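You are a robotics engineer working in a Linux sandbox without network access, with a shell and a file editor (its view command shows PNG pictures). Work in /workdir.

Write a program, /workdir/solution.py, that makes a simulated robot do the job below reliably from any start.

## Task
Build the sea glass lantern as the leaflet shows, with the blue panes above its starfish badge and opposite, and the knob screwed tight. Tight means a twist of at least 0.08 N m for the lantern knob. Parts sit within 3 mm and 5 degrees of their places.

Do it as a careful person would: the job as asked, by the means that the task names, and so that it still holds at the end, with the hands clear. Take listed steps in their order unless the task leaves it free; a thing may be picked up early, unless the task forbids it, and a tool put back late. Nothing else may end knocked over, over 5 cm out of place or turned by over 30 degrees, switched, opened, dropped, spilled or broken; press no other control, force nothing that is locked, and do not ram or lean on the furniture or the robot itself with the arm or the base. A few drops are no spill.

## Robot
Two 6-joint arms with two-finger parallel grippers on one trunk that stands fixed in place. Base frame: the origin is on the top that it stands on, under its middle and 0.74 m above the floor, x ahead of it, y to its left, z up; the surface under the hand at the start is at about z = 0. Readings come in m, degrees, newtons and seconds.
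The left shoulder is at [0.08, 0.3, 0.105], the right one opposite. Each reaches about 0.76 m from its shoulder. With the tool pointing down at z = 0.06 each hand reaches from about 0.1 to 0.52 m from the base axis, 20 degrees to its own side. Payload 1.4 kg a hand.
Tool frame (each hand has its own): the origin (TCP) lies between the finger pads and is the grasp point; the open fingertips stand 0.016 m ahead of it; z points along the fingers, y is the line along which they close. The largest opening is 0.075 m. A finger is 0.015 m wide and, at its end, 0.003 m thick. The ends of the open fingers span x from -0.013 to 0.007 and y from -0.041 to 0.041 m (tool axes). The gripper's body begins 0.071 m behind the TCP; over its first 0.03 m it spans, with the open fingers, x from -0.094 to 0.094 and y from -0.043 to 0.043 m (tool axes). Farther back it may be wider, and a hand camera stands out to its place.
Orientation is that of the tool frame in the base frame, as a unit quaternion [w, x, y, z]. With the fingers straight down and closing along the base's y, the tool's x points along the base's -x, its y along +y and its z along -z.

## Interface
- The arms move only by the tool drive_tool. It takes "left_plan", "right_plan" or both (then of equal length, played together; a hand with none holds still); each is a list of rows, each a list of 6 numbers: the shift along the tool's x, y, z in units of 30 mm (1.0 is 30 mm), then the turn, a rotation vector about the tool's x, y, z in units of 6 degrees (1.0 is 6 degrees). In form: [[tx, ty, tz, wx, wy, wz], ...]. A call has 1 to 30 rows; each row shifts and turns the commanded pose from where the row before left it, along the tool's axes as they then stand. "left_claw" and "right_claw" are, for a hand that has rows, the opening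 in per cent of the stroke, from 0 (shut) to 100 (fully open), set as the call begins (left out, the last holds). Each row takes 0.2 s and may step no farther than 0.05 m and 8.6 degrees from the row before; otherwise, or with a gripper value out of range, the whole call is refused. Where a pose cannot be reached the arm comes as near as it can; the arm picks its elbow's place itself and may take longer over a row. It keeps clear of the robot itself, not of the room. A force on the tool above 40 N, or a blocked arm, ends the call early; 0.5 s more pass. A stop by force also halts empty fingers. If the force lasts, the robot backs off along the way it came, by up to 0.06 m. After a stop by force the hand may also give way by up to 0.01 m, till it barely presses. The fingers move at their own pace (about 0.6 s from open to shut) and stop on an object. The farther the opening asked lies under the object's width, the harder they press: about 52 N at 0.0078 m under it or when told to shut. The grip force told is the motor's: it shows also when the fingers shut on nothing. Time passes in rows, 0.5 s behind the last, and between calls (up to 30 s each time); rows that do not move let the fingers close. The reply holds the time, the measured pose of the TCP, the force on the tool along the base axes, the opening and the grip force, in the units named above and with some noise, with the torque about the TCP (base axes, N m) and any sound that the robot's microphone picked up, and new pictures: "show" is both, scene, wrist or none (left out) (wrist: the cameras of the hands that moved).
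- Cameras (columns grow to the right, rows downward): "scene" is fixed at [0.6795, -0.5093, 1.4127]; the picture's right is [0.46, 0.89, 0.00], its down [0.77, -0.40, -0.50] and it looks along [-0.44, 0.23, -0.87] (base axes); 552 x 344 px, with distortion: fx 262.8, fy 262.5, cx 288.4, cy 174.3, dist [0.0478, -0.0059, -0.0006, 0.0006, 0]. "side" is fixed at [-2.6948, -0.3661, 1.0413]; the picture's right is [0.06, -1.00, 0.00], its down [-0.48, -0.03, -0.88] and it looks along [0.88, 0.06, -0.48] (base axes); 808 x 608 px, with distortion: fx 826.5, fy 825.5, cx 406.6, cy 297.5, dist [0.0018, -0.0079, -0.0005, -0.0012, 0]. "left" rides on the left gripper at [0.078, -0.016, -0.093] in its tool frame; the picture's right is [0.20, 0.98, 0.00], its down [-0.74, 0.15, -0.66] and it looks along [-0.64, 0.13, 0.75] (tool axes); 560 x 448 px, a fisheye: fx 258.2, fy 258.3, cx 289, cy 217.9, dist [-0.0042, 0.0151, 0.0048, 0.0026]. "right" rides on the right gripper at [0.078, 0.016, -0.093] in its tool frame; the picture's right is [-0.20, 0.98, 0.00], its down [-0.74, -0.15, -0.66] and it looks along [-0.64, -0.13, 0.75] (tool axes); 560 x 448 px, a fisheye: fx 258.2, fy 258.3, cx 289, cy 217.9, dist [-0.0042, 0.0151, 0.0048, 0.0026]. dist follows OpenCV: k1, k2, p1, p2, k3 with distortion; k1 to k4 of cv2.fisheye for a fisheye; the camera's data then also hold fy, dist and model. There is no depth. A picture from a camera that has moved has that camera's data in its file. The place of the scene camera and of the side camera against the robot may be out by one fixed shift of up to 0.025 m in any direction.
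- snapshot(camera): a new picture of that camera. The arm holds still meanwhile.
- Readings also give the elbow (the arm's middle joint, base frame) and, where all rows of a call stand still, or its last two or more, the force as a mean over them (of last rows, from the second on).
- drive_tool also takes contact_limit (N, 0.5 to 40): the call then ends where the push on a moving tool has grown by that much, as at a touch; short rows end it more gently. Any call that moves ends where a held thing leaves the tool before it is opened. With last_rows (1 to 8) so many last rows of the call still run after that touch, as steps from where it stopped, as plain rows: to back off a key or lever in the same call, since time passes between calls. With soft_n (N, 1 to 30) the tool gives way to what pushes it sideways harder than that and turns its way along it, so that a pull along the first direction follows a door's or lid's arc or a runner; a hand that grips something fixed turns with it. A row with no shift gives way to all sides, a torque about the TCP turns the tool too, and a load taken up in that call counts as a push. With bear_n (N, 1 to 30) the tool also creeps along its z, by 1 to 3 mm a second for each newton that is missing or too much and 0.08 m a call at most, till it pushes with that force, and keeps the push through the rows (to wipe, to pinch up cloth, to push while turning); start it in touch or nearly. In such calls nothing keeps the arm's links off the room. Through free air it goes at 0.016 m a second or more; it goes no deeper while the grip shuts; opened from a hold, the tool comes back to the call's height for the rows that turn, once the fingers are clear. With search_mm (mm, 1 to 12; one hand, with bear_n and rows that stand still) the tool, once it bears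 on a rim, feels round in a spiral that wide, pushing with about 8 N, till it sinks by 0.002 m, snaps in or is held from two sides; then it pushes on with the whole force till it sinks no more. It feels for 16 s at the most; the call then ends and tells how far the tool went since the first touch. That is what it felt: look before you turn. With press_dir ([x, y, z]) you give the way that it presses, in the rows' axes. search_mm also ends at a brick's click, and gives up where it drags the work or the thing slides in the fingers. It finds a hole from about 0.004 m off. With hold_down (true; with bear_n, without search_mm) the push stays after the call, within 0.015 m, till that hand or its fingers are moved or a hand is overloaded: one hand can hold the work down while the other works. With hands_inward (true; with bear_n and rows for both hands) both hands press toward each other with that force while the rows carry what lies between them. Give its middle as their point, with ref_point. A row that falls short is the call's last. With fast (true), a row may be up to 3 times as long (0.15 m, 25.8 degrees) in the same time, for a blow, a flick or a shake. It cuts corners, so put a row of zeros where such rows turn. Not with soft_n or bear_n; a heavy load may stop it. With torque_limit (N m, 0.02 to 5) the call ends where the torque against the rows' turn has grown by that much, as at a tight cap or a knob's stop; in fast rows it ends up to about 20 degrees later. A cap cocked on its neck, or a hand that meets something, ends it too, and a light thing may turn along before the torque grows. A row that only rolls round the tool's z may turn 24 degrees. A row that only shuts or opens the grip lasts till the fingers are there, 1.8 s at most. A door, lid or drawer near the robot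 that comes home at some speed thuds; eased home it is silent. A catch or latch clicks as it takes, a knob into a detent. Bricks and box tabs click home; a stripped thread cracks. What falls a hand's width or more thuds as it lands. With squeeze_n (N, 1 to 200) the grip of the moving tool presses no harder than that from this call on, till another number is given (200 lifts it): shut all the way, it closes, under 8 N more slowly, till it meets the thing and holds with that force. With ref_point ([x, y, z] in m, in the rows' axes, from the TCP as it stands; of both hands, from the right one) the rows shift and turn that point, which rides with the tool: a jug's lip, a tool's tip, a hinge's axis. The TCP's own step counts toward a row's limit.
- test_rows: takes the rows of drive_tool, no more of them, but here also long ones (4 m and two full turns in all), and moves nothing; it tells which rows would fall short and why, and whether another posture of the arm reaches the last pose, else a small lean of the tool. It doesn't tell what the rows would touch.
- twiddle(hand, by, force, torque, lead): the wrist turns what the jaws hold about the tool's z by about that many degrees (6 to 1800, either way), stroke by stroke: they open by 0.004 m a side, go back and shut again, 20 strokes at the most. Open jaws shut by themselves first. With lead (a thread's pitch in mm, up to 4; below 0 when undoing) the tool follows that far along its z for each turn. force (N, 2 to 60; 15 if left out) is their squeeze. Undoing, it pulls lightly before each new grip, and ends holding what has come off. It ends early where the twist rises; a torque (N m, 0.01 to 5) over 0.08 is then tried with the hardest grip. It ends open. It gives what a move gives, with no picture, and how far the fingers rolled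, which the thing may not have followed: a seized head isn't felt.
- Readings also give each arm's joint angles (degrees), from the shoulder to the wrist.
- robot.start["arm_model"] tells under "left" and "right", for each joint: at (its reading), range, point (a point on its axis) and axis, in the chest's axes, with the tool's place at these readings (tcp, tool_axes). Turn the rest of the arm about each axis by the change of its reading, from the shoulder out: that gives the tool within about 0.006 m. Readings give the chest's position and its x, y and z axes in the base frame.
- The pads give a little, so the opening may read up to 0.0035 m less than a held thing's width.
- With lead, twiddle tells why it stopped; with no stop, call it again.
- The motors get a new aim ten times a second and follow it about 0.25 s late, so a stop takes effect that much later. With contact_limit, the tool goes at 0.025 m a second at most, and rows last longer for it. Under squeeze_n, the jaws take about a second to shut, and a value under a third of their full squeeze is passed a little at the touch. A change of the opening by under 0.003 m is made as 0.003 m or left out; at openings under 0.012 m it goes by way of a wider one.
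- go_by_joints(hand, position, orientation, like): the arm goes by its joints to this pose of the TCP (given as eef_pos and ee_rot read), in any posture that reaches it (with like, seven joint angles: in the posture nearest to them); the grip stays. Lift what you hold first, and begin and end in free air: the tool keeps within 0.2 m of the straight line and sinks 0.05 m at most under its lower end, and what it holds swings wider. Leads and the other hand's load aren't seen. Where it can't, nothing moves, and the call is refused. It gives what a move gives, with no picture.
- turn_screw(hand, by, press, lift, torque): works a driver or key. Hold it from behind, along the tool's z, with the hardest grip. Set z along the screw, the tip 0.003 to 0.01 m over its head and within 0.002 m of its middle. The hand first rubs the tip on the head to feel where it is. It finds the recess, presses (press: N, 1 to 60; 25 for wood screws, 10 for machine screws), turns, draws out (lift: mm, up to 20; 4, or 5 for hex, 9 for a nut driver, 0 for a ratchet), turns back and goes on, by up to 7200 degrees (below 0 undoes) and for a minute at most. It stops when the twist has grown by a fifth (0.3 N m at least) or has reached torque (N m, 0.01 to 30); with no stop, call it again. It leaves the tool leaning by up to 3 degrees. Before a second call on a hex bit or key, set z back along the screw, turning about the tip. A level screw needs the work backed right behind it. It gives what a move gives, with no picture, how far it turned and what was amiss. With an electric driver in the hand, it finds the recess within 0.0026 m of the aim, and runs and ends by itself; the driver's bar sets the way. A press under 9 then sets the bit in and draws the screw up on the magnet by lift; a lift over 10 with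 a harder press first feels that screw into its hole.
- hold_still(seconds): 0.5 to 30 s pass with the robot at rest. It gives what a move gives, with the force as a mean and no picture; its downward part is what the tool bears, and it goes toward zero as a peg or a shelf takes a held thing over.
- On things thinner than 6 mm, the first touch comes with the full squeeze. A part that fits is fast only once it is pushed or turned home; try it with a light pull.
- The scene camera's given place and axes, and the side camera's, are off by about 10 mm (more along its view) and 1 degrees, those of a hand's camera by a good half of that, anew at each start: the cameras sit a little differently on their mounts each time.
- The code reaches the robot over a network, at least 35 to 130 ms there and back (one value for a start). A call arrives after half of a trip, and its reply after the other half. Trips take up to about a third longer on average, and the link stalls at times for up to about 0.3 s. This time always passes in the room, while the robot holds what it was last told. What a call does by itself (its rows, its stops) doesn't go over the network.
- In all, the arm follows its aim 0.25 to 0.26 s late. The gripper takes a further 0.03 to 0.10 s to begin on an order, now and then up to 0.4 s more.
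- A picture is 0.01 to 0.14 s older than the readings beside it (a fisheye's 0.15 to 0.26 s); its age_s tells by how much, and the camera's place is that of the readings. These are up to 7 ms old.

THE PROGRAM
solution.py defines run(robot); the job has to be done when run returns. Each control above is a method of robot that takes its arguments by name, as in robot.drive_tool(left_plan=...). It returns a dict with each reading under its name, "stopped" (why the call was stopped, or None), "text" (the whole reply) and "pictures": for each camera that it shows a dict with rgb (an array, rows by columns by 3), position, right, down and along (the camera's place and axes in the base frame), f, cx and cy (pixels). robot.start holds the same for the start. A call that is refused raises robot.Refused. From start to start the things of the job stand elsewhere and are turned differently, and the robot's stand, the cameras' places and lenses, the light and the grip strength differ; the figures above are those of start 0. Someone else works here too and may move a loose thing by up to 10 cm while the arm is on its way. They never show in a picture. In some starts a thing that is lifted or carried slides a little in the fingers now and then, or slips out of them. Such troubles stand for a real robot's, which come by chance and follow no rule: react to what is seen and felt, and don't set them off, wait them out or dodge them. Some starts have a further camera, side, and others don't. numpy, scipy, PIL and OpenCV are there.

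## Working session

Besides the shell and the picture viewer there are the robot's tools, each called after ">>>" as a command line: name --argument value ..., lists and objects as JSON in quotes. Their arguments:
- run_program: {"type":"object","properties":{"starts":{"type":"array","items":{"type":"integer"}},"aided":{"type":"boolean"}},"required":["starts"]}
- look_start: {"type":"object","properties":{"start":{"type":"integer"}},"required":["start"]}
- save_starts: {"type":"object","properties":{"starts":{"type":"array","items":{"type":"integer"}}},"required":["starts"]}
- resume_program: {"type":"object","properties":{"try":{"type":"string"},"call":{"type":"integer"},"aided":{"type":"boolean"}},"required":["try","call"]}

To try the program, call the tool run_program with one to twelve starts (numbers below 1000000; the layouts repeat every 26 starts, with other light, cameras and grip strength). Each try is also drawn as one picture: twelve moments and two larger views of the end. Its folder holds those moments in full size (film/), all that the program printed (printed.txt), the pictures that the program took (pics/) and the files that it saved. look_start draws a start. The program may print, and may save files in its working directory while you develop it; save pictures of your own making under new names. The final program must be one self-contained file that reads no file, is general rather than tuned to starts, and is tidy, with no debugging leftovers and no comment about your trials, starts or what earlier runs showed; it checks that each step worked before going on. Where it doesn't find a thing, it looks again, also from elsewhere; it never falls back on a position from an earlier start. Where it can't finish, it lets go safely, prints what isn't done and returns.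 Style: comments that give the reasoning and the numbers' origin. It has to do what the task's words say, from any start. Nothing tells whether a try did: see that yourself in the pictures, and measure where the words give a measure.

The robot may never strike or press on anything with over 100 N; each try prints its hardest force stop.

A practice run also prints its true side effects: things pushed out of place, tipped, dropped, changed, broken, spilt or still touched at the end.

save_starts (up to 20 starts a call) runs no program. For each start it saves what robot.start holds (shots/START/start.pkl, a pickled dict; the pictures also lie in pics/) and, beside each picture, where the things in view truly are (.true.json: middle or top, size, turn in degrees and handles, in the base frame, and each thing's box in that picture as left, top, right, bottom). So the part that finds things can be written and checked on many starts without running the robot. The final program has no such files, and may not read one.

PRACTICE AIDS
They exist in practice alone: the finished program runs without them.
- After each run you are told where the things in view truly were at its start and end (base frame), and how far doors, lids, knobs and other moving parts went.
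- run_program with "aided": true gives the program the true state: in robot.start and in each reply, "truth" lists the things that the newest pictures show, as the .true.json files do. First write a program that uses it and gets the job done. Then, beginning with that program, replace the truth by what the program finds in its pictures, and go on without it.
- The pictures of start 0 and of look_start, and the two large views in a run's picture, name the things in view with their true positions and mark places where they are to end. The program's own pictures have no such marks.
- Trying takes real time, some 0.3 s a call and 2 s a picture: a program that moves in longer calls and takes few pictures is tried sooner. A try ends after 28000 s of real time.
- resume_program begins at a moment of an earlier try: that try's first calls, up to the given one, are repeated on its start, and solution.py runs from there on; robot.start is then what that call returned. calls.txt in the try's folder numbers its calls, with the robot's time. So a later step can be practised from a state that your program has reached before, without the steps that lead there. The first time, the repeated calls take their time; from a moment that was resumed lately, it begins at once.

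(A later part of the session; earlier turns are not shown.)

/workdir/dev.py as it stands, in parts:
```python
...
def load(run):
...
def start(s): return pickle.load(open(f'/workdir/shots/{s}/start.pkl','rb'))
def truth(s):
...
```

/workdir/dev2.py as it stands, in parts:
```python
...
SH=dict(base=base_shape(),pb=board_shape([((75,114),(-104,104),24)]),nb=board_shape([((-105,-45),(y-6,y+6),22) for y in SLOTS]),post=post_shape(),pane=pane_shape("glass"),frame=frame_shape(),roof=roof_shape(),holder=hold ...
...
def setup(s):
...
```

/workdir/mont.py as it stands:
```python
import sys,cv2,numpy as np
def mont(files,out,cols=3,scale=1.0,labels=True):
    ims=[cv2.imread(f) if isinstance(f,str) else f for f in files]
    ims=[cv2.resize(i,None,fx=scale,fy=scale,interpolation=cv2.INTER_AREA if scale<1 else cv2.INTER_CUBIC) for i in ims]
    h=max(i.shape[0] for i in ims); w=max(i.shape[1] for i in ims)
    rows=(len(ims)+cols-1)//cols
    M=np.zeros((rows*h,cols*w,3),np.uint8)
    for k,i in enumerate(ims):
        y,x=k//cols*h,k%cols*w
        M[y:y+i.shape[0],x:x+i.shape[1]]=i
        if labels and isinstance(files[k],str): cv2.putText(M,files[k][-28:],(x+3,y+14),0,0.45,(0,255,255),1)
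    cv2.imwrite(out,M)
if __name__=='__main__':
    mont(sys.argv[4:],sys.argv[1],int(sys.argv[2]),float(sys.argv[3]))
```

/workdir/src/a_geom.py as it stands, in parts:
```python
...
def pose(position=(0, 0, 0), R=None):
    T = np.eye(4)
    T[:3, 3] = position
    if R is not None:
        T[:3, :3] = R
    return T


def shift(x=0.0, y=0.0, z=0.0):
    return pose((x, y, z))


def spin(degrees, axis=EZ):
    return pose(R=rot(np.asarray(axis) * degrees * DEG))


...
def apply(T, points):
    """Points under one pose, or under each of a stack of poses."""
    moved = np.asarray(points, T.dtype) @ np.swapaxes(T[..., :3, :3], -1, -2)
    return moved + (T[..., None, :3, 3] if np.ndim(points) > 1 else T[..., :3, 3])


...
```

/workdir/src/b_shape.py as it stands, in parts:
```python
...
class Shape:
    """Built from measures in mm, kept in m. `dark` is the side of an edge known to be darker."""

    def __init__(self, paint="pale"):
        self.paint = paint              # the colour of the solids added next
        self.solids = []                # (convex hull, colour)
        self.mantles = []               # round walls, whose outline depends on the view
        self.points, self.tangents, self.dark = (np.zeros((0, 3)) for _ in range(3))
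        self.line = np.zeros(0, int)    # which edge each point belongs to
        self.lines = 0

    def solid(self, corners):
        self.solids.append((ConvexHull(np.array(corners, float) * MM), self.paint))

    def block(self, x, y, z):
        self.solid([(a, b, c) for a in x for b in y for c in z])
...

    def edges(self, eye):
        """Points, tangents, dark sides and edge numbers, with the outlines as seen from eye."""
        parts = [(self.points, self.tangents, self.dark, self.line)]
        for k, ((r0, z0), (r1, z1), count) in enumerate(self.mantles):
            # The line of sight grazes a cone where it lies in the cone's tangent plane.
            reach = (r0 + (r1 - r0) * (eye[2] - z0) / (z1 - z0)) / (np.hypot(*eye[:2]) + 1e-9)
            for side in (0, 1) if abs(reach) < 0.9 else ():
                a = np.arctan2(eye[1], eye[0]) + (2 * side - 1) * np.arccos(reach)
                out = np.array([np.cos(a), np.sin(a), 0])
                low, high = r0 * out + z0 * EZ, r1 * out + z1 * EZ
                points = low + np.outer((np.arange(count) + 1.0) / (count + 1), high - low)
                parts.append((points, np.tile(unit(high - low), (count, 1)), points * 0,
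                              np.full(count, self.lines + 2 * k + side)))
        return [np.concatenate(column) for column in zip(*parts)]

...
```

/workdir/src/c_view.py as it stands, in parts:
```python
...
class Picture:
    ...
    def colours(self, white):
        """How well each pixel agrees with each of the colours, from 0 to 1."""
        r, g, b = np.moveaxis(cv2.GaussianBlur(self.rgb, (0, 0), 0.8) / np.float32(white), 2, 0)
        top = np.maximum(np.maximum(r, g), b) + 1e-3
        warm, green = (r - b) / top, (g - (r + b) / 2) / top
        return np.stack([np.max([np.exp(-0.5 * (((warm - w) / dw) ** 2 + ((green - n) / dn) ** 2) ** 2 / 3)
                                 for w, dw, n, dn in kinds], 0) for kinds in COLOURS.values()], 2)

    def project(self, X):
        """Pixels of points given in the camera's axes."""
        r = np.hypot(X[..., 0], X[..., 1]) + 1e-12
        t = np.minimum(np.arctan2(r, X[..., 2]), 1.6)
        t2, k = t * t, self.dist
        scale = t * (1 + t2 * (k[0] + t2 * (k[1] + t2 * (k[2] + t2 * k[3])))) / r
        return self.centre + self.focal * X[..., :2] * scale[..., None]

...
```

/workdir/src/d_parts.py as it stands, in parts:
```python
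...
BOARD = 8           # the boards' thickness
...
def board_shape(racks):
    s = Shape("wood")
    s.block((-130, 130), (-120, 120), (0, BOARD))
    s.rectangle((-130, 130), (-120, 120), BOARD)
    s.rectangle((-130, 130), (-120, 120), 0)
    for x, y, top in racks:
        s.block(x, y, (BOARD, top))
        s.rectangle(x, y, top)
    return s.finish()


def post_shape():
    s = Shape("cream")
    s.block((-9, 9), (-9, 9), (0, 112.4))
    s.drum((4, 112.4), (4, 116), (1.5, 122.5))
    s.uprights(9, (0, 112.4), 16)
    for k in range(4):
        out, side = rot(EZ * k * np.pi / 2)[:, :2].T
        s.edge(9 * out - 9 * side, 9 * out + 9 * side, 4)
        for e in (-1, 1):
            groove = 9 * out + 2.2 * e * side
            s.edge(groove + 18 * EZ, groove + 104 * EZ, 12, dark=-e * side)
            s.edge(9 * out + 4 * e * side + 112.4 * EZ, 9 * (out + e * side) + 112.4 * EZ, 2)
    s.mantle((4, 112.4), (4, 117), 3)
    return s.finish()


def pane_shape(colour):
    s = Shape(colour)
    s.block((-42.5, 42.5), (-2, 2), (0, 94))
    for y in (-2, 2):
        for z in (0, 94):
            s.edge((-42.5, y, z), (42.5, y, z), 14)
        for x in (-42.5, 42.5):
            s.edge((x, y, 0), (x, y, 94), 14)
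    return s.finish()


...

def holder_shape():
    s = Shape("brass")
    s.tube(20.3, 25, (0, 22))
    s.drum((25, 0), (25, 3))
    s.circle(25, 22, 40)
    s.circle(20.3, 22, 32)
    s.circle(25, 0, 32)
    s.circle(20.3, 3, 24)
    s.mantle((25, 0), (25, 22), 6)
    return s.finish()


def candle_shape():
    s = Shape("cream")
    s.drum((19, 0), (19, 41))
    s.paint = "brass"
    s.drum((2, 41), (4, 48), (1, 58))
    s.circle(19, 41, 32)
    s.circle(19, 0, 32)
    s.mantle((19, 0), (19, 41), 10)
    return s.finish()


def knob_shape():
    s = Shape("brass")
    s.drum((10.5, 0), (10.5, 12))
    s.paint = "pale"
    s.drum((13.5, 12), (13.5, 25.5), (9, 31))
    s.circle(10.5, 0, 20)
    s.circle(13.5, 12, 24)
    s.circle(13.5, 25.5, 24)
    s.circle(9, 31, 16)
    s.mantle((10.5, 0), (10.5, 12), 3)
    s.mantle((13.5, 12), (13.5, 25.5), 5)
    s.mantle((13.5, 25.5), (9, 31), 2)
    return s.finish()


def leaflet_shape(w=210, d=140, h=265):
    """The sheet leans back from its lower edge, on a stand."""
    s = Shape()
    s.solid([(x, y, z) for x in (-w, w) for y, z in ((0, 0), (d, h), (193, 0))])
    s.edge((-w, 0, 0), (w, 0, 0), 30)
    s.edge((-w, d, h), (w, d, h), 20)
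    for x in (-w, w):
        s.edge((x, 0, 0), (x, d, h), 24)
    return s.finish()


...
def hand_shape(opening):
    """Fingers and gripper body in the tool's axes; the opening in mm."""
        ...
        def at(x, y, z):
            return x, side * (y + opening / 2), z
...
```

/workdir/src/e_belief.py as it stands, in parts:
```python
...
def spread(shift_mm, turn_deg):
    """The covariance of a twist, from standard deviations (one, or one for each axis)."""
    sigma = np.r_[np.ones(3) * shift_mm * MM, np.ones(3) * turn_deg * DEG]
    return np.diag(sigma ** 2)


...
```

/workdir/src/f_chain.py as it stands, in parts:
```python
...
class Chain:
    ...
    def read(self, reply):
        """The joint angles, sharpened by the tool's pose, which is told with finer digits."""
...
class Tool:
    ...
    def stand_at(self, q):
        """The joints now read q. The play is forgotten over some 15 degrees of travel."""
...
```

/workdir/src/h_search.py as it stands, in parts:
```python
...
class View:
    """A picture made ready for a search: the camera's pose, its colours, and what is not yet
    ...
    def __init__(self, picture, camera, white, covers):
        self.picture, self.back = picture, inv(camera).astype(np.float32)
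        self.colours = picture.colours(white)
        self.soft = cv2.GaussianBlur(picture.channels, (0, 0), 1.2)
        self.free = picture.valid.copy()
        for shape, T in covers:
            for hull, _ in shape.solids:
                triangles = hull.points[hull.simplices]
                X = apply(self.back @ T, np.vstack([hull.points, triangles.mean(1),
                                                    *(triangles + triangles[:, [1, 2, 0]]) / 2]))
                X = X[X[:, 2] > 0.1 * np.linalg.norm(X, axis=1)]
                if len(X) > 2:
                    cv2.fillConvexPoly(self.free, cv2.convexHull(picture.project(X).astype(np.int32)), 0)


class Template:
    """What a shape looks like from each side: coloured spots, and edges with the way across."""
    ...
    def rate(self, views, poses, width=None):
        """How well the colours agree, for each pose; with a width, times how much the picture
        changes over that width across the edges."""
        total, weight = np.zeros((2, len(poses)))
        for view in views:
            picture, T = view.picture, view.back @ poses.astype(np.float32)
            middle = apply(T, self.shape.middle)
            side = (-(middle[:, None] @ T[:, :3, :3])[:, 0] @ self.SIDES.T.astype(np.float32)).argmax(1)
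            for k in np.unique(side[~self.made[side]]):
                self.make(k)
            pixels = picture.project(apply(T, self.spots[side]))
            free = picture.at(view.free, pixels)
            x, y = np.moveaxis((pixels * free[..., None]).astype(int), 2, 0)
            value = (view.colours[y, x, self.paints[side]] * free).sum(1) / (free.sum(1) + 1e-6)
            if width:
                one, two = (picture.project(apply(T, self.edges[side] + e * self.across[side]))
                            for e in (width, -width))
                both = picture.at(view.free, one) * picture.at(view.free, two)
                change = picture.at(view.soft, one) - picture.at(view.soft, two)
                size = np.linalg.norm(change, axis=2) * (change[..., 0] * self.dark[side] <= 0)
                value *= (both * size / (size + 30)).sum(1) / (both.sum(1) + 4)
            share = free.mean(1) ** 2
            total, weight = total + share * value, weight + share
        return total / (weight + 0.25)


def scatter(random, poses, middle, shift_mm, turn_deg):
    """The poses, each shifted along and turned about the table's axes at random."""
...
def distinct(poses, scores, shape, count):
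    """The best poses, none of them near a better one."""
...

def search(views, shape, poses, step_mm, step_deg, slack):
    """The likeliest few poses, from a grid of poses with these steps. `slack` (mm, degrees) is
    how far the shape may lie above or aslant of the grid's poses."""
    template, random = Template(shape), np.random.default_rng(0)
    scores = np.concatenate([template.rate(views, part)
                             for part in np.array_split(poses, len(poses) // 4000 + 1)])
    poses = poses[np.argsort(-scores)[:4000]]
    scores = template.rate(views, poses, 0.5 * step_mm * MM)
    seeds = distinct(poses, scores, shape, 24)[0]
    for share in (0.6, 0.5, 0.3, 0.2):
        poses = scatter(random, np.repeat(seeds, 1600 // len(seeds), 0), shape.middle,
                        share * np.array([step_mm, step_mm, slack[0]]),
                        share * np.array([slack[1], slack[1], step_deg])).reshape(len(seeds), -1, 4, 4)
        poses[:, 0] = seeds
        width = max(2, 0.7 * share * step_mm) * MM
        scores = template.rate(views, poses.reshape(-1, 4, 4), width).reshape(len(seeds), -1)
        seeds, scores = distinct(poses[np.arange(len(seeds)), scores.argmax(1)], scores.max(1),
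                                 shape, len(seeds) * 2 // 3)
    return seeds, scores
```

```bash
cd /workdir; cat dev.py dev2.py; cat src/base0.py src/mov0.py src/e4.py
```

```text
import pickle,glob,os,json,sys,time
for f in sorted(glob.glob('/workdir/src/[a-y]_*.py')): exec(compile(open(f).read(),f,'exec'))
from mont import mont
np.set_printoptions(precision=3,suppress=True,linewidth=190)
def load(run):
    log=pickle.load(open(f'{run}/log.pkl','rb'))
    files={c:sorted(glob.glob(f'{run}/pics/*_{c}.png'))[1:] for c in('left','right')}
    out=[];k={'left':0,'right':0}
    for l in log:
        for c,p in l['pics'].items():
            if c in k:
                f=files[c][k[c]];k[c]+=1
                out.append(dict(file=f,hand=c,meta={**p,'rgb':cv2.imread(f)[...,::-1]},l=l))
    return out
def start(s): return pickle.load(open(f'/workdir/shots/{s}/start.pkl','rb'))
def truth(s):
    th={}
    for k in (s%26,s%26+26):
      for f in glob.glob(f'/workdir/shots/{k}/pics/*.true.json'):
        for t in json.load(open(f))['things']: th[(t['name'],tuple(t['centre']))]=t
    th=list(th.values());names={t['name'] for t in th};dy=-0.07*(s%26 in(4,22))
    def add(n,c,y=-45): 
        if n not in names: th.append(dict(name=n,centre=c,yaw=y,tilt=0))
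    add('lantern base',[0.398,-0.175+dy,0.019]);add('brass candle holder',[0.209,-0.063+dy,0.019])
    for n,k,x in(('lantern post board','lantern post',.096),('lantern pane board','mosaic pane',-.0745)):
        P=[t for t in th if t['name'].endswith(k)];c=np.mean([t['centre'] for t in P],0);y=P[0]['yaw']
        add(n,list(c-x*np.array([np.cos(y*DEG),np.sin(y*DEG),0])),y)
    return th
def draw(pic,outs,scale=2):
    im=cv2.resize(pic.rgb[...,::-1].astype('u1'),None,fx=scale,fy=scale,interpolation=cv2.INTER_CUBIC)
    for o in outs:
        ms=getattr(o,'misses',None);o=getattr(o,'outline',o)
        if not hasattr(o,'pixels'): continue
        for k,p in enumerate(o.pixels):
            col=(0,0,255) if ms is None or not abs(ms[k])<1 else (0,255,0)
            cv2.circle(im,tuple(((p+0.5)*scale*16-8).astype(int)),16,col,-1,cv2.LINE_AA,4)
    return im
from dev import *
SH=dict(base=base_shape(),pb=board_shape([((75,114),(-104,104),24)]),nb=board_shape([((-105,-45),(y-6,y+6),22) for y in SLOTS]),post=post_shape(),pane=pane_shape("glass"),frame=frame_shape(),roof=roof_shape(),holder=holder_shape(),candle=candle_shape(),knob=knob_shape())
NM={'lantern base':'base','lantern post board':'pb','lantern pane board':'nb','lantern post':'post','blue mosaic pane':'pane','green mosaic pane':'pane','lantern top frame':'frame','lantern roof':'roof','brass candle holder':'holder','battery candle':'candle','lantern knob':'knob'}
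def setup(s):
    st=start(s);b=Belief();ch=Chain(st,'right');tool=Tool(b,ch,ch.read(st));p=st['pictures']['right']
    X=inv(reading_pose(st,'right'))@pose(p['position'],Rotation.from_matrix(np.array([p['right'],p['down'],p['along']]).T).as_matrix())
    cam=Thing(b,'cam',None,tool,X,spread(np.array((3.5,5,5)),0.45))
    hand=Thing(b,'hand',hand_shape(st['right_grip_width']*1e3),tool,np.eye(4),spread(0.1,0.3))
    T,H=b.relation(cam,hand);f=Fit(Picture(p),hand.shape,T,H@b.cov@H.T,[]);f.teach(b,H)
    th=[]
    for t in truth(s):
        if t['tilt'] or t['name'] not in NM: continue
        k=NM[t['name']];z=0 if k in('base','pb','nb') else .008
        th.append(Thing(b,t['name'].split()[0][0]+'-'+k,SH[k],None,pose((*t['centre'][:2],z))@spin(t['yaw']),spread(np.array((1,1,.2)),np.array((.1,.1,.7)))))
    th.sort(key=lambda t:(t.name!='l-base',-t.shape.radius))
    return b,ch,tool,cam,hand,th
def process(run,s,verbose=True,order=None):
    b,ch,tool,cam,hand,th=setup(s);ims=[];res=[]
    V=[v for v in load(run) if v['hand']=='right' and v['l']['tag'] in('cal','survey')]
    if order: V=[V[i] for i in order]
    for v in V:
        pic=Picture(v['meta']);tool.stand_at(ch.read(v['l']));hand.shape=hand_shape(v['l']['right_grip_width']*1e3)
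        fits=[];t0=time.time();line=''
        for t in th:
            T,H=b.relation(cam,t);Ci=inv(cam.pose())
            f=Fit(pic,t.shape,T,H@b.cov@H.T,[(o.shape,Ci@o.pose()) for o in th+[hand] if o is not t])
            if f.seen<8: continue
            if f.match>0.4: f.teach(b,H)
            fits.append(f);line+=' %s %.2f'%(t.name[2:],f.match)
            if t.name=='l-base': line+='(%.1fmm %.2fd)'%(np.linalg.norm(f.step[:3])*1e3,np.linalg.norm(f.step[3:])/DEG)
        if verbose: print('%.2fs'%(time.time()-t0),line)
        ims.append(draw(pic,fits));res.append((pic,cam.pose().copy(),hand.shape,tool.pose().copy()))
    if verbose: print(tool.faults.reshape(4,6),to_twist(tool.mount))
    return ims,res,th
if __name__=='__main__':
    ims,_,_=process('runs/005_start1',1)
    ims,_,_=process('runs/007_start4',4,order=[1,2,0,3,4,5])
    mont([ims[i] for i in (0,1,4,5)],'v/a.png',2,0.9)
import numpy as np, pickle, json, cv2
from scipy.spatial.transform import Rotation as Rot
def rotv(v): return Rot.from_rotvec(v).as_matrix()
def vrot(R): return Rot.from_matrix(R).as_rotvec()
def quat2R(q): return Rot.from_quat([q[1],q[2],q[3],q[0]]).as_matrix()
def Rz(d): return rotv([0,0,np.radians(d)])
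def Ry(d): return rotv([0,np.radians(d),0])
def Rx(d): return rotv([np.radians(d),0,0])
DOWN=np.diag([-1.,1,-1])
class Kin:
    def __init__(s,m,chest):
        k=[0,1,3,4,5,6]
        s.at=np.array(m['at'])[k]; s.rng=np.array(m['range'])[k]
        s.pt=np.array(m['point'])[k]+chest; s.ax=np.array(m['axis'])[k]
        s.ax/=np.linalg.norm(s.ax,axis=1)[:,None]
        s.tcp=np.array(m['tcp'])+chest
        U,_,V=np.linalg.svd(np.array(m['tool_axes']).T); s.R=U@V
    def fk(s,q,full=False):
        R=np.eye(3);t=np.zeros(3);P=[];A=[]
        for i in range(6):
            P.append(R@s.pt[i]+t);A.append(R@s.ax[i])
            Ri=rotv(s.ax[i]*np.radians(q[i]-s.at[i]))
            t=t+R@(s.pt[i]-Ri@s.pt[i]);R=R@Ri
        p=R@s.tcp+t
        if full: return p,R@s.R,np.array(P),np.array(A)
        return p,R@s.R
    def ik(s,p,R,q0,n=60):
        q=np.array(q0,float)
        for _ in range(n):
            pp,RR,P,A=s.fk(q,True)
            e=np.r_[p-pp,0.2*vrot(R@RR.T)]
            if np.abs(e).max()<1e-5: break
            J=np.r_[np.cross(A,pp-P).T,0.2*A.T]
            dq=np.degrees(J.T@np.linalg.solve(J@J.T+1e-5*np.eye(6),e))
            dq*=min(1,20/np.abs(dq).max())
            q=np.clip(q+dq,s.rng[:,0],s.rng[:,1])
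        return q,np.linalg.norm(e)
class Bot:
    def __init__(s,robot):
        s.r=robot; s.last=robot.start; s.log=[]
        st=robot.start
        s.kin={h:Kin(st['arm_model'][h],np.array(st['chest position'])) for h in('left','right')}
        s.cmd={h:s.pose(h) for h in('left','right')}
    def pose(s,h): return np.array(s.last[h+'_eef_pos']),quat2R(s.last[h+'_ee_rot'])
    def q(s,h): return np.array(s.last[h+'_joint angles'])[[0,1,3,4,5,6]]
    def note(s,r,tag=''):
        s.last=r; s.log.append({**{k:v for k,v in r.items() if k!='pictures'},'tag':tag,'cmd':dict(s.cmd),'pics':{c:{a:b for a,b in p.items() if a!='rgb'} for c,p in r.get('pictures',{}).items()}})
        return r
    def rows(s,p0,R0,p1,R1,step=0.03,ang=6):
        w=vrot(R1@R0.T); n=int(max(1,np.ceil(np.linalg.norm(p1-p0)/step),np.ceil(np.degrees(np.linalg.norm(w))/ang)))
        out=[];pa,Ra=p0,R0
        for i in range(1,n+1):
            pb=p0+(p1-p0)*i/n;Rb=rotv(w*i/n)@R0
            out.append([*(Ra.T@(pb-pa)/0.03),*(np.degrees(vrot(Ra.T@Rb))/6)]);pa,Ra=pb,Rb
        return [[float(x) for x in r] for r in out]
    def go(s,h,p,R,tail=2,src='cmd',step=0.03,ang=6,tag='',**kw):
        p=np.array(p,float)
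        p0,R0=s.cmd[h] if src=='cmd' else s.pose(h)
        rows=s.rows(p0,R0,p,R,step,ang)+[[0.]*6]*tail
        s.cmd[h]=(p,R)
        while rows:
            k=dict(kw)
            if len(rows)>30: k.pop('show',None)
            r=s.note(s.r.drive_tool(**{h+'_plan':rows[:30]},**k),tag);rows=rows[30:]
        pp,RR=s.pose(h)
        print(tag,h,'err mm',np.round((pp-p)*1e3,1),'deg',np.round(np.degrees(vrot(RR@R.T)),1),'F',r[h+'_ft_force'],'q',s.q(h),r['stopped'])
        return r
    def save(s): pickle.dump(s.log,open('log.pkl','wb'))
def tool(az,tilt,roll=0): return Rz(az)@Ry(-tilt)@DOWN@Rz(roll)
def run(robot):
    b=Bot(robot)
    h='right'
    global print
    print=lambda *a,**k:None
    def P(az,r,z): return [0.06+r*np.cos(np.radians(az)),-0.3+r*np.sin(np.radians(az)),z]
    p=b.pose(h)[0]; az=np.degrees(np.arctan2(p[1]+0.3,p[0]-0.06))
    b.go(h,P(az,0.26,0.185),tool(az,15),tail=0,right_claw=10)
    while az<-30:
        az+=25; b.go(h,P(az,0.26,0.185),tool(az,15),tail=0)
    for az,r,z,t,ro in ((-15,.22,.18,12,0),(25,.24,.18,12,0),(65,.22,.18,12,0),(45,.33,.21,28,20),(15,.33,.21,28,0),(-10,.38,.21,28,-20)):
        b.go(h,P(az,r,z),tool(az,t,ro),tail=3,show='wrist',tag='survey')
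    b.save()
```

View /workdir/start0/pics/000_scene.png

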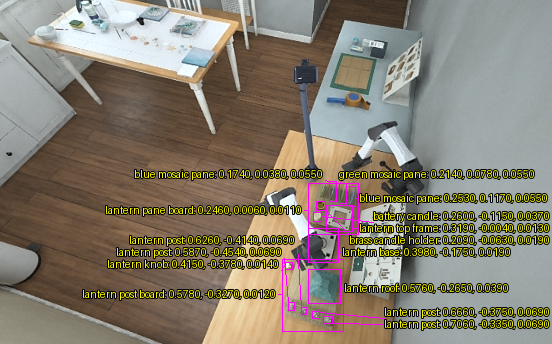

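```bash
cd /workdir; ls runs/007_start3/pics; python -c "
from dev import *
import glob
mont(sorted(glob.glob('runs/007_start3/pics/*right.png'))[1:],'v/a.png',3,1.0)
st=start(0)
import json
print(json.dumps(st['arm_model']['right']))
for t in truth(0): print(t)
"
```

```text
000_left.json
000_left.png
000_right.json
000_right.png
000_scene.json
000_scene.png
000_side.json
000_side.png
002_right.json
002_right.png
003_right.json
003_right.png
005_right.json
005_right.png
006_right.json
006_right.png
008_right.json
008_right.png
009_right.json
009_right.png
{"at": [0.21, 24.89, 0.0, 72.74, 81.86, 89.47, 0.77], "range": [[-148.0, 173.0], [-88.0, 118.0], [0.0, 0.0], [2.0, 175.0], [-88.0, 88.0], [2.0, 178.0], [-118.0, 118.0]], "point": [[0.06, -0.3, -0.0409], [0.08, -0.2999, 0.0], [0.08, -0.2999, 0.0], [0.1911, -0.2995, 0.2395], [0.4419, -0.2986, 0.2665], [0.4821, -0.2985, 0.1928], [0.4429, -0.2983, 0.1572]], "axis": [[0.0, 0.0, 1.0], [-0.0036, 1.0, 0.0], [0.0, 0.0, 0.0], [-0.0036, 1.0, 0.0], [-0.0036, 1.0, 0.0], [-1.0, -0.0036, -0.009], [0.0089, 0.0092, -0.9999]], "slides": [false, false, false, false, false, false, false], "tcp": [0.4001, -0.2967, 0.0258], "tool_axes": [[-0.9999, 0.0099, -0.0088], [0.0098, 0.9999, 0.0093], [0.0089, 0.0092, -0.9999]]}
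{'name': 'lantern post', 'centre': [0.587, -0.454, 0.069], 'size': [0.018, 0.018, 0.122], 'yaw': -45.0, 'tilt': 0, 'foot_top_z': [0.008, 0.131]}
{'name': 'lantern post', 'centre': [0.626, -0.414, 0.069], 'size': [0.018, 0.018, 0.122], 'yaw': -45.0, 'tilt': 0, 'foot_top_z': [0.008, 0.131]}
{'name': 'lantern post', 'centre': [0.666, -0.375, 0.069], 'size': [0.018, 0.018, 0.122], 'yaw': -45.0, 'tilt': 0, 'foot_top_z': [0.008, 0.131]}
{'name': 'lantern post', 'centre': [0.706, -0.335, 0.069], 'size': [0.018, 0.018, 0.122], 'yaw': -45.0, 'tilt': 0, 'foot_top_z': [0.008, 0.131], 'box': [-11, 277, 8, 307]}
{'name': 'blue mosaic pane', 'centre': [0.253, 0.117, 0.055], 'size': [0.085, 0.004, 0.094], 'yaw': -45.0, 'tilt': 0, 'foot_top_z': [0.008, 0.102], 'box': [-7, -28, 141, 127]}
{'name': 'green mosaic pane', 'centre': [0.134, -0.001, 0.055], 'size': [0.085, 0.004, 0.094], 'yaw': -45.0, 'tilt': 0, 'foot_top_z': [0.008, 0.102]}
{'name': 'green mosaic pane', 'centre': [0.214, 0.078, 0.055], 'size': [0.085, 0.004, 0.094], 'yaw': -45.0, 'tilt': 0, 'foot_top_z': [0.008, 0.102], 'box': [11, -50, 99, 58]}
{'name': 'blue mosaic pane', 'centre': [0.174, 0.038, 0.055], 'size': [0.085, 0.004, 0.094], 'yaw': -45.0, 'tilt': 0, 'foot_top_z': [0.008, 0.102]}
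{'name': 'brass candle holder', 'centre': [0.209, -0.063, 0.019], 'size': [0.05, 0.05, 0.022], 'yaw': -45.0, 'tilt': 0, 'foot_top_z': [0.008, 0.03]}
{'name': 'battery candle', 'centre': [0.26, -0.115, 0.037], 'size': [0.038, 0.038, 0.058], 'yaw': -45.0, 'tilt': 0, 'foot_top_z': [0.008, 0.066]}
{'name': 'lantern top frame', 'centre': [0.319, -0.004, 0.013], 'size': [0.12, 0.12, 0.01], 'yaw': -45.0, 'tilt': 0, 'foot_top_z': [0.008, 0.018], 'box': [-14, 19, 101, 195]}
{'name': 'lantern roof', 'centre': [0.576, -0.265, 0.039], 'size': [0.128, 0.128, 0.061], 'yaw': -45.0, 'tilt': 0, 'foot_top_z': [0.008, 0.069], 'box': [-15, 230, 19, 279]}
{'name': 'lantern knob', 'centre': [0.415, -0.378, 0.014], 'size': [0.028, 0.028, 0.031], 'yaw': -37.0, 'tilt': 93, 'foot_top_z': [-0.004, 0.032]}
{'name': 'lantern base', 'centre': [0.398, -0.175, 0.019], 'size': [0.15, 0.15, 0.038], 'yaw': -45.0, 'tilt': 0, 'foot_top_z': [0.0, 0.038], 'box': [-15, 143, 18, 231]}
{'name': 'lantern post board', 'centre': [0.578, -0.327, 0.012], 'size': [0.26, 0.24, 0.024], 'yaw': -45.0, 'tilt': 0, 'foot_top_z': [0.0, 0.024], 'box': [-15, 224, 32, 297]}
{'name': 'lantern pane board', 'centre': [0.246, 0.006, 0.011], 'size': [0.26, 0.24, 0.022], 'yaw': -45.0, 'tilt': 0, 'foot_top_z': [0.0, 0.022], 'box': [-8, -78, 198, 199]}
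{'name': 'blue glass chamber', 'centre': [0.462, -0.359, -0.144], 'size': [0.041, 0.033, 0.016], 'yaw': -20.0, 'tilt': 0, 'foot_top_z': [-0.152, -0.136]}
```

View /workdir/v/a.png

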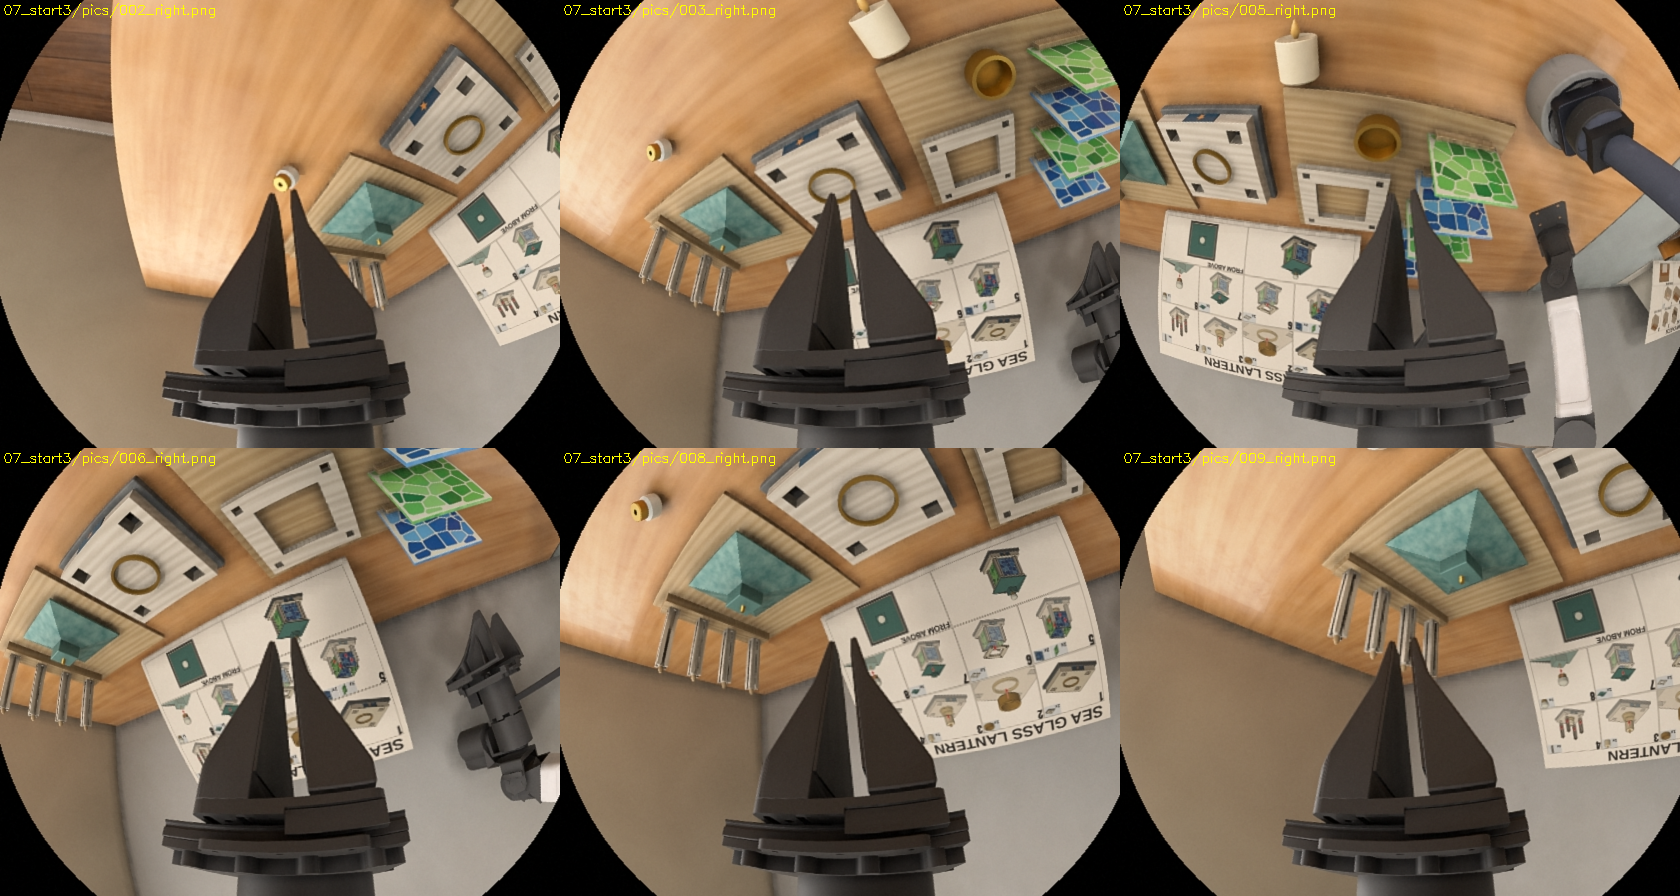

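```bash
cd /workdir; python - <<'E'
import re
p='src/b_shape.py'; s=open(p).read()
s=s.replace('''    """Built from measures in mm, kept in m. `dark` is the side of an edge known to be darker."""

    def __init__(self, paint="pale"):
        self.paint = paint              # the colour of the solids added next
''','''    """Built from measures in mm, kept in m. `dark` is the side of an edge known to be darker."""

    def __init__(self, paint="pale", period=90, tilts=(0,)):
        self.paint = paint              # the colour of the solids added next
        self.period = period            # the turn about z after which it looks the same; 0: round
        self.tilts = tilts              # the turns about x at which it can rest on a table
''')
s=s.replace('''    def edges(self, eye):''','''    def resting(self, yaw, tilt):
        """The pose in which it lies on the plane z = 0, with its middle over the origin."""
        T = spin(yaw) @ spin(tilt, EX)
        return shift(*-apply(T, self.middle)[:2], -apply(T, self.corners)[:, 2].min()) @ T

    def edges(self, eye):''')
open(p,'w').write(s)
p='src/d_parts.py'; s=open(p).read()
s=s.replace('s = Shape("wood")','s = Shape("wood", 360)')
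s=s.replace('''def post_shape():
    s = Shape("cream")''','''def post_shape():
    s = Shape("cream", 90, (0, 90))''')
s=s.replace('s = Shape(colour)','s = Shape(colour, 180, (0, 90))')
s=s.replace('''def holder_shape():
    s = Shape("brass")''','''def holder_shape():
    s = Shape("brass", 0, (0, 90, 180))''')
s=s.replace('''def candle_shape():
    s = Shape("cream")''','''def candle_shape():
    s = Shape("cream", 0, (0, 90))''')
s=s.replace('''def knob_shape():
    s = Shape("brass")''','''def knob_shape():
    s = Shape("brass", 0, (0, 92, 146, 180))''')
s=s.replace('w=210, d=140, h=265','w=210, d=150, h=265').replace('''on a stand."""
    s = Shape()''','''on a stand."""
    s = Shape("pale", 360)''')
open(p,'w').write(s)
p='src/h_search.py'; s=open(p).read()
i=s.index('def search(')
s=s[:i]+'''def search(views, shape, places, tilts):
    """The likeliest few poses of a shape that rests at one of the tilts on one of the places."""
    template, random = Template(shape), np.random.default_rng(0)
    step_mm = grid_step(shape) / MM
    step_deg = max(10.0, min(30.0, 1.3 * grid_step(shape) / shape.radius / DEG))
    rests = np.array([shape.resting(yaw, tilt) for tilt in tilts for yaw in
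                      np.arange(0, max(shape.period, 1) if tilt % 180 == 0 else 360, step_deg)])
    # First only the places, by spots of the shape taken from all of its resting poses.
    points, normals, paints = (a[:400] for a in shape.skin)
    poses = rests[random.integers(len(rests), size=len(points))]
    up = np.argsort(-(poses[:, 2, :3] * normals).sum(1) + random.random(len(points)))[:20]
    spots = (poses[up, :3, :3] @ points[up, :, None])[..., 0] + poses[up, :3, 3]
    total, weight = np.zeros((2, len(places)))
    for view in views:
        value, share = view.agreement(apply(view.back, places[:, None] + spots), paints[up])
        total, weight = total + share * value, weight + share
    places = places[np.argsort(-total / (weight + 0.25))[:min(1500, 24000 // len(rests))]]
    poses = np.tile(rests, (len(places), 1, 1))
    poses[:, :3, 3] += np.repeat(places, len(rests), 0)
    scores = np.concatenate([template.rate(views, part)
                             for part in np.array_split(poses, len(poses) // 4000 + 1)])
    poses = poses[np.argsort(-scores)[:4000]]
    scores = template.rate(views, poses, 0.5 * step_mm * MM)
    seeds = distinct(poses, scores, shape, 24)[0]
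    # A small thing may lean on a board's edge; a large one only seems aslant, as the camera errs.
    aslant = min(20.0, 0.6 * BOARD * MM / shape.radius / DEG * 2)
    for share in (0.6, 0.5, 0.3, 0.2):
        poses = scatter(random, np.repeat(seeds, 1600 // len(seeds), 0), shape.middle,
                        share * step_mm, share * np.array([aslant, aslant, step_deg]))
        poses = poses.reshape(len(seeds), -1, 4, 4)
        poses[:, 0] = seeds
        width = max(2, 0.7 * share * step_mm) * MM
        scores = template.rate(views, poses.reshape(-1, 4, 4), width).reshape(len(seeds), -1)
        seeds, scores = distinct(poses[np.arange(len(seeds)), scores.argmax(1)], scores.max(1),
                                 shape, max(1, len(seeds) * 2 // 3))
    return seeds, scores


def grid_step(shape):
    return float(np.clip(shape.radius / 6, 6 * MM, 16 * MM))
'''
s=s.replace('''                    cv2.fillConvexPoly(self.free, cv2.convexHull(picture.project(X).astype(np.int32)), 0)
''','''                    rim = cv2.convexHull(picture.project(X).astype(np.int32))
                    cv2.fillConvexPoly(self.free, rim, 0)

    def agreement(self, X, paints):
        """For sets of spots in the camera's axes: how well they show their colours, and how much
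        that counts, by the share of them that is in sight."""
        pixels = self.picture.project(X.astype(np.float32))
        free = self.picture.at(self.free, pixels)
        x, y = np.moveaxis((pixels * free[..., None]).astype(int), 2, 0)
        return (self.colours[y, x, paints] * free).sum(1) / (free.sum(1) + 1e-6), free.mean(1) ** 2
''')
s=s.replace('''            pixels = picture.project(apply(T, self.spots[side]))
            free = picture.at(view.free, pixels)
            x, y = np.moveaxis((pixels * free[..., None]).astype(int), 2, 0)
            value = (view.colours[y, x, self.paints[side]] * free).sum(1) / (free.sum(1) + 1e-6)
''','''            value, share = view.agreement(apply(T, self.spots[side]), self.paints[side])
''')
s=s.replace('''            share = free.mean(1) ** 2
            total, weight = total + share * value, weight + share
        return''','''            total, weight = total + share * value, weight + share
        return''')
open(p,'w').write(s)
E
cat > t.py <<'E'
from dev2 import *
import sys
def grid(shape,z):
    st=grid_step(shape)
    x,y=np.meshgrid(np.arange(-0.05,0.8,st),np.arange(-0.75,0.3,st))
    P=np.c_[x.ravel(),y.ravel(),np.full(x.size,z)]
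    return P[np.hypot(P[:,0]-0.06,P[:,1]+0.3)<0.72]
for s in (0,3,4,10,11,16,18,19,20,21,22,25):
    b,ch,tool,cam,hand,th=setup(s)
    V=[v for v in load(f'runs/007_start{s}') if v['hand']=='right']
    line='%d: '%s;t0=time.time()
    for v in V[:3]:
        pic=Picture(v['meta']);tool.stand_at(ch.read(v['l']));hand.shape=hand_shape(v['l']['right_grip_width']*1e3)
        view=View(pic,cam.pose(),(1.03,1,0.92),[(hand.shape,hand.pose())])
        seeds,sc=search([view],SH['base'],grid(SH['base'],0),(0,))
        e=[np.linalg.norm(T[:2,3]-th[0].pose()[:2,3])*1e3 for T in seeds]
        fs=[Fit(pic,SH['base'],inv(cam.pose())@T,spread(5,3),[(hand.shape,inv(cam.local))]) for T in seeds[:3]]
        line+=' | '+' '.join('%.0f:%.2f/%.2f'%(a,c,f.match) for a,c,f in zip(e,sc,fs))
    print(line,'%.1fs'%(time.time()-t0))
E
python t.py
```

```text
0:  | 28:0.34/0.93 386:0.15/0.38 111:0.15/0.50 | 17:0.30/0.91 70:0.15/0.39 64:0.13/0.37 | 23:0.34/0.93 44:0.18/0.43 302:0.15/0.52 0.8s
3:  | 15:0.29/0.93 40:0.14/0.42 256:0.13/0.47 | 7:0.31/0.94 58:0.15/0.46 216:0.14/0.41 | 11:0.29/0.93 61:0.15/0.50 344:0.14/0.54 0.8s
4:  | 19:0.27/0.88 323:0.13/0.39 361:0.12/0.61 | 11:0.26/0.93 38:0.14/0.36 51:0.12/0.39 | 28:0.22/0.87 33:0.12/0.39 293:0.12/0.32 0.8s
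10:  | 15:0.33/0.93 321:0.17/0.43 391:0.16/0.51 | 9:0.36/0.93 68:0.18/0.47 423:0.15/0.45 | 15:0.35/0.94 56:0.22/0.48 43:0.19/0.43 0.8s
11:  | 39:0.33/0.93 68:0.20/0.40 53:0.19/0.46 | 14:0.35/0.93 46:0.24/0.43 109:0.16/0.40 | 27:0.34/0.94 31:0.27/0.63 24:0.20/0.47 0.8s
16:  | 10:0.34/0.89 52:0.17/0.34 56:0.15/0.36 | 6:0.34/0.89 327:0.16/0.45 214:0.16/0.31 | 3:0.32/0.88 225:0.18/0.40 248:0.17/0.45 0.8s
18:  | 5:0.37/0.92 79:0.18/0.31 63:0.16/0.37 | 6:0.37/0.92 323:0.18/0.42 55:0.17/0.39 | 16:0.37/0.92 40:0.19/0.42 90:0.15/0.27 0.8s
19:  | 1:0.34/0.92 33:0.28/0.78 270:0.15/0.50 | 3:0.30/0.93 35:0.16/0.44 76:0.16/0.45 | 14:0.31/0.92 43:0.17/0.47 227:0.16/0.26 0.8s
20:  | 12:0.37/0.93 51:0.19/0.46 358:0.17/0.74 | 6:0.38/0.94 53:0.17/0.44 395:0.16/0.48 | 20:0.31/0.93 42:0.20/0.44 243:0.17/0.27 0.8s
21:  | 11:0.34/0.92 56:0.17/0.44 66:0.16/0.35 | 6:0.37/0.93 217:0.19/0.37 58:0.16/0.41 | 30:0.34/0.94 373:0.18/0.58 79:0.16/0.48 0.7s
22:  | 5:0.39/0.95 54:0.17/0.41 44:0.17/0.41 | 30:0.38/0.95 77:0.22/0.44 115:0.20/0.45 | 59:0.36/0.95 88:0.21/0.63 228:0.17/0.54 0.8s
25:  | 25:0.31/0.93 10:0.17/0.43 47:0.17/0.40 | 6:0.35/0.93 405:0.16/0.49 311:0.14/0.38 | 22:0.31/0.93 51:0.26/0.94 240:0.15/0.42 0.8s
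```

```bash
cd /workdir; python - <<'E'
from dev import *
ims=[]
for s,k in ((3,1),(3,2),(10,1),(10,3)):
    V=[v for v in load(f'runs/007_start{s}') if v['hand']=='right']
    im=V[k]['meta']['rgb'][...,::-1]
    ims.append(cv2.resize(im[0:280,210:560] if k!=3 else im[0:280,210:560],None,fx=2.4,fy=2.4,interpolation=cv2.INTER_CUBIC))
mont(ims,'v/a.png',2,1)
E
cat mont.py | head -20
```

```text
import sys,cv2,numpy as np
def mont(files,out,cols=3,scale=1.0,labels=True):
    ims=[cv2.imread(f) if isinstance(f,str) else f for f in files]
    ims=[cv2.resize(i,None,fx=scale,fy=scale,interpolation=cv2.INTER_AREA if scale<1 else cv2.INTER_CUBIC) for i in ims]
    h=max(i.shape[0] for i in ims); w=max(i.shape[1] for i in ims)
    rows=(len(ims)+cols-1)//cols
    M=np.zeros((rows*h,cols*w,3),np.uint8)
    for k,i in enumerate(ims):
        y,x=k//cols*h,k%cols*w
        M[y:y+i.shape[0],x:x+i.shape[1]]=i
        if labels and isinstance(files[k],str): cv2.putText(M,files[k][-28:],(x+3,y+14),0,0.45,(0,255,255),1)
    cv2.imwrite(out,M)
if __name__=='__main__':
    mont(sys.argv[4:],sys.argv[1],int(sys.argv[2]),float(sys.argv[3]))
```

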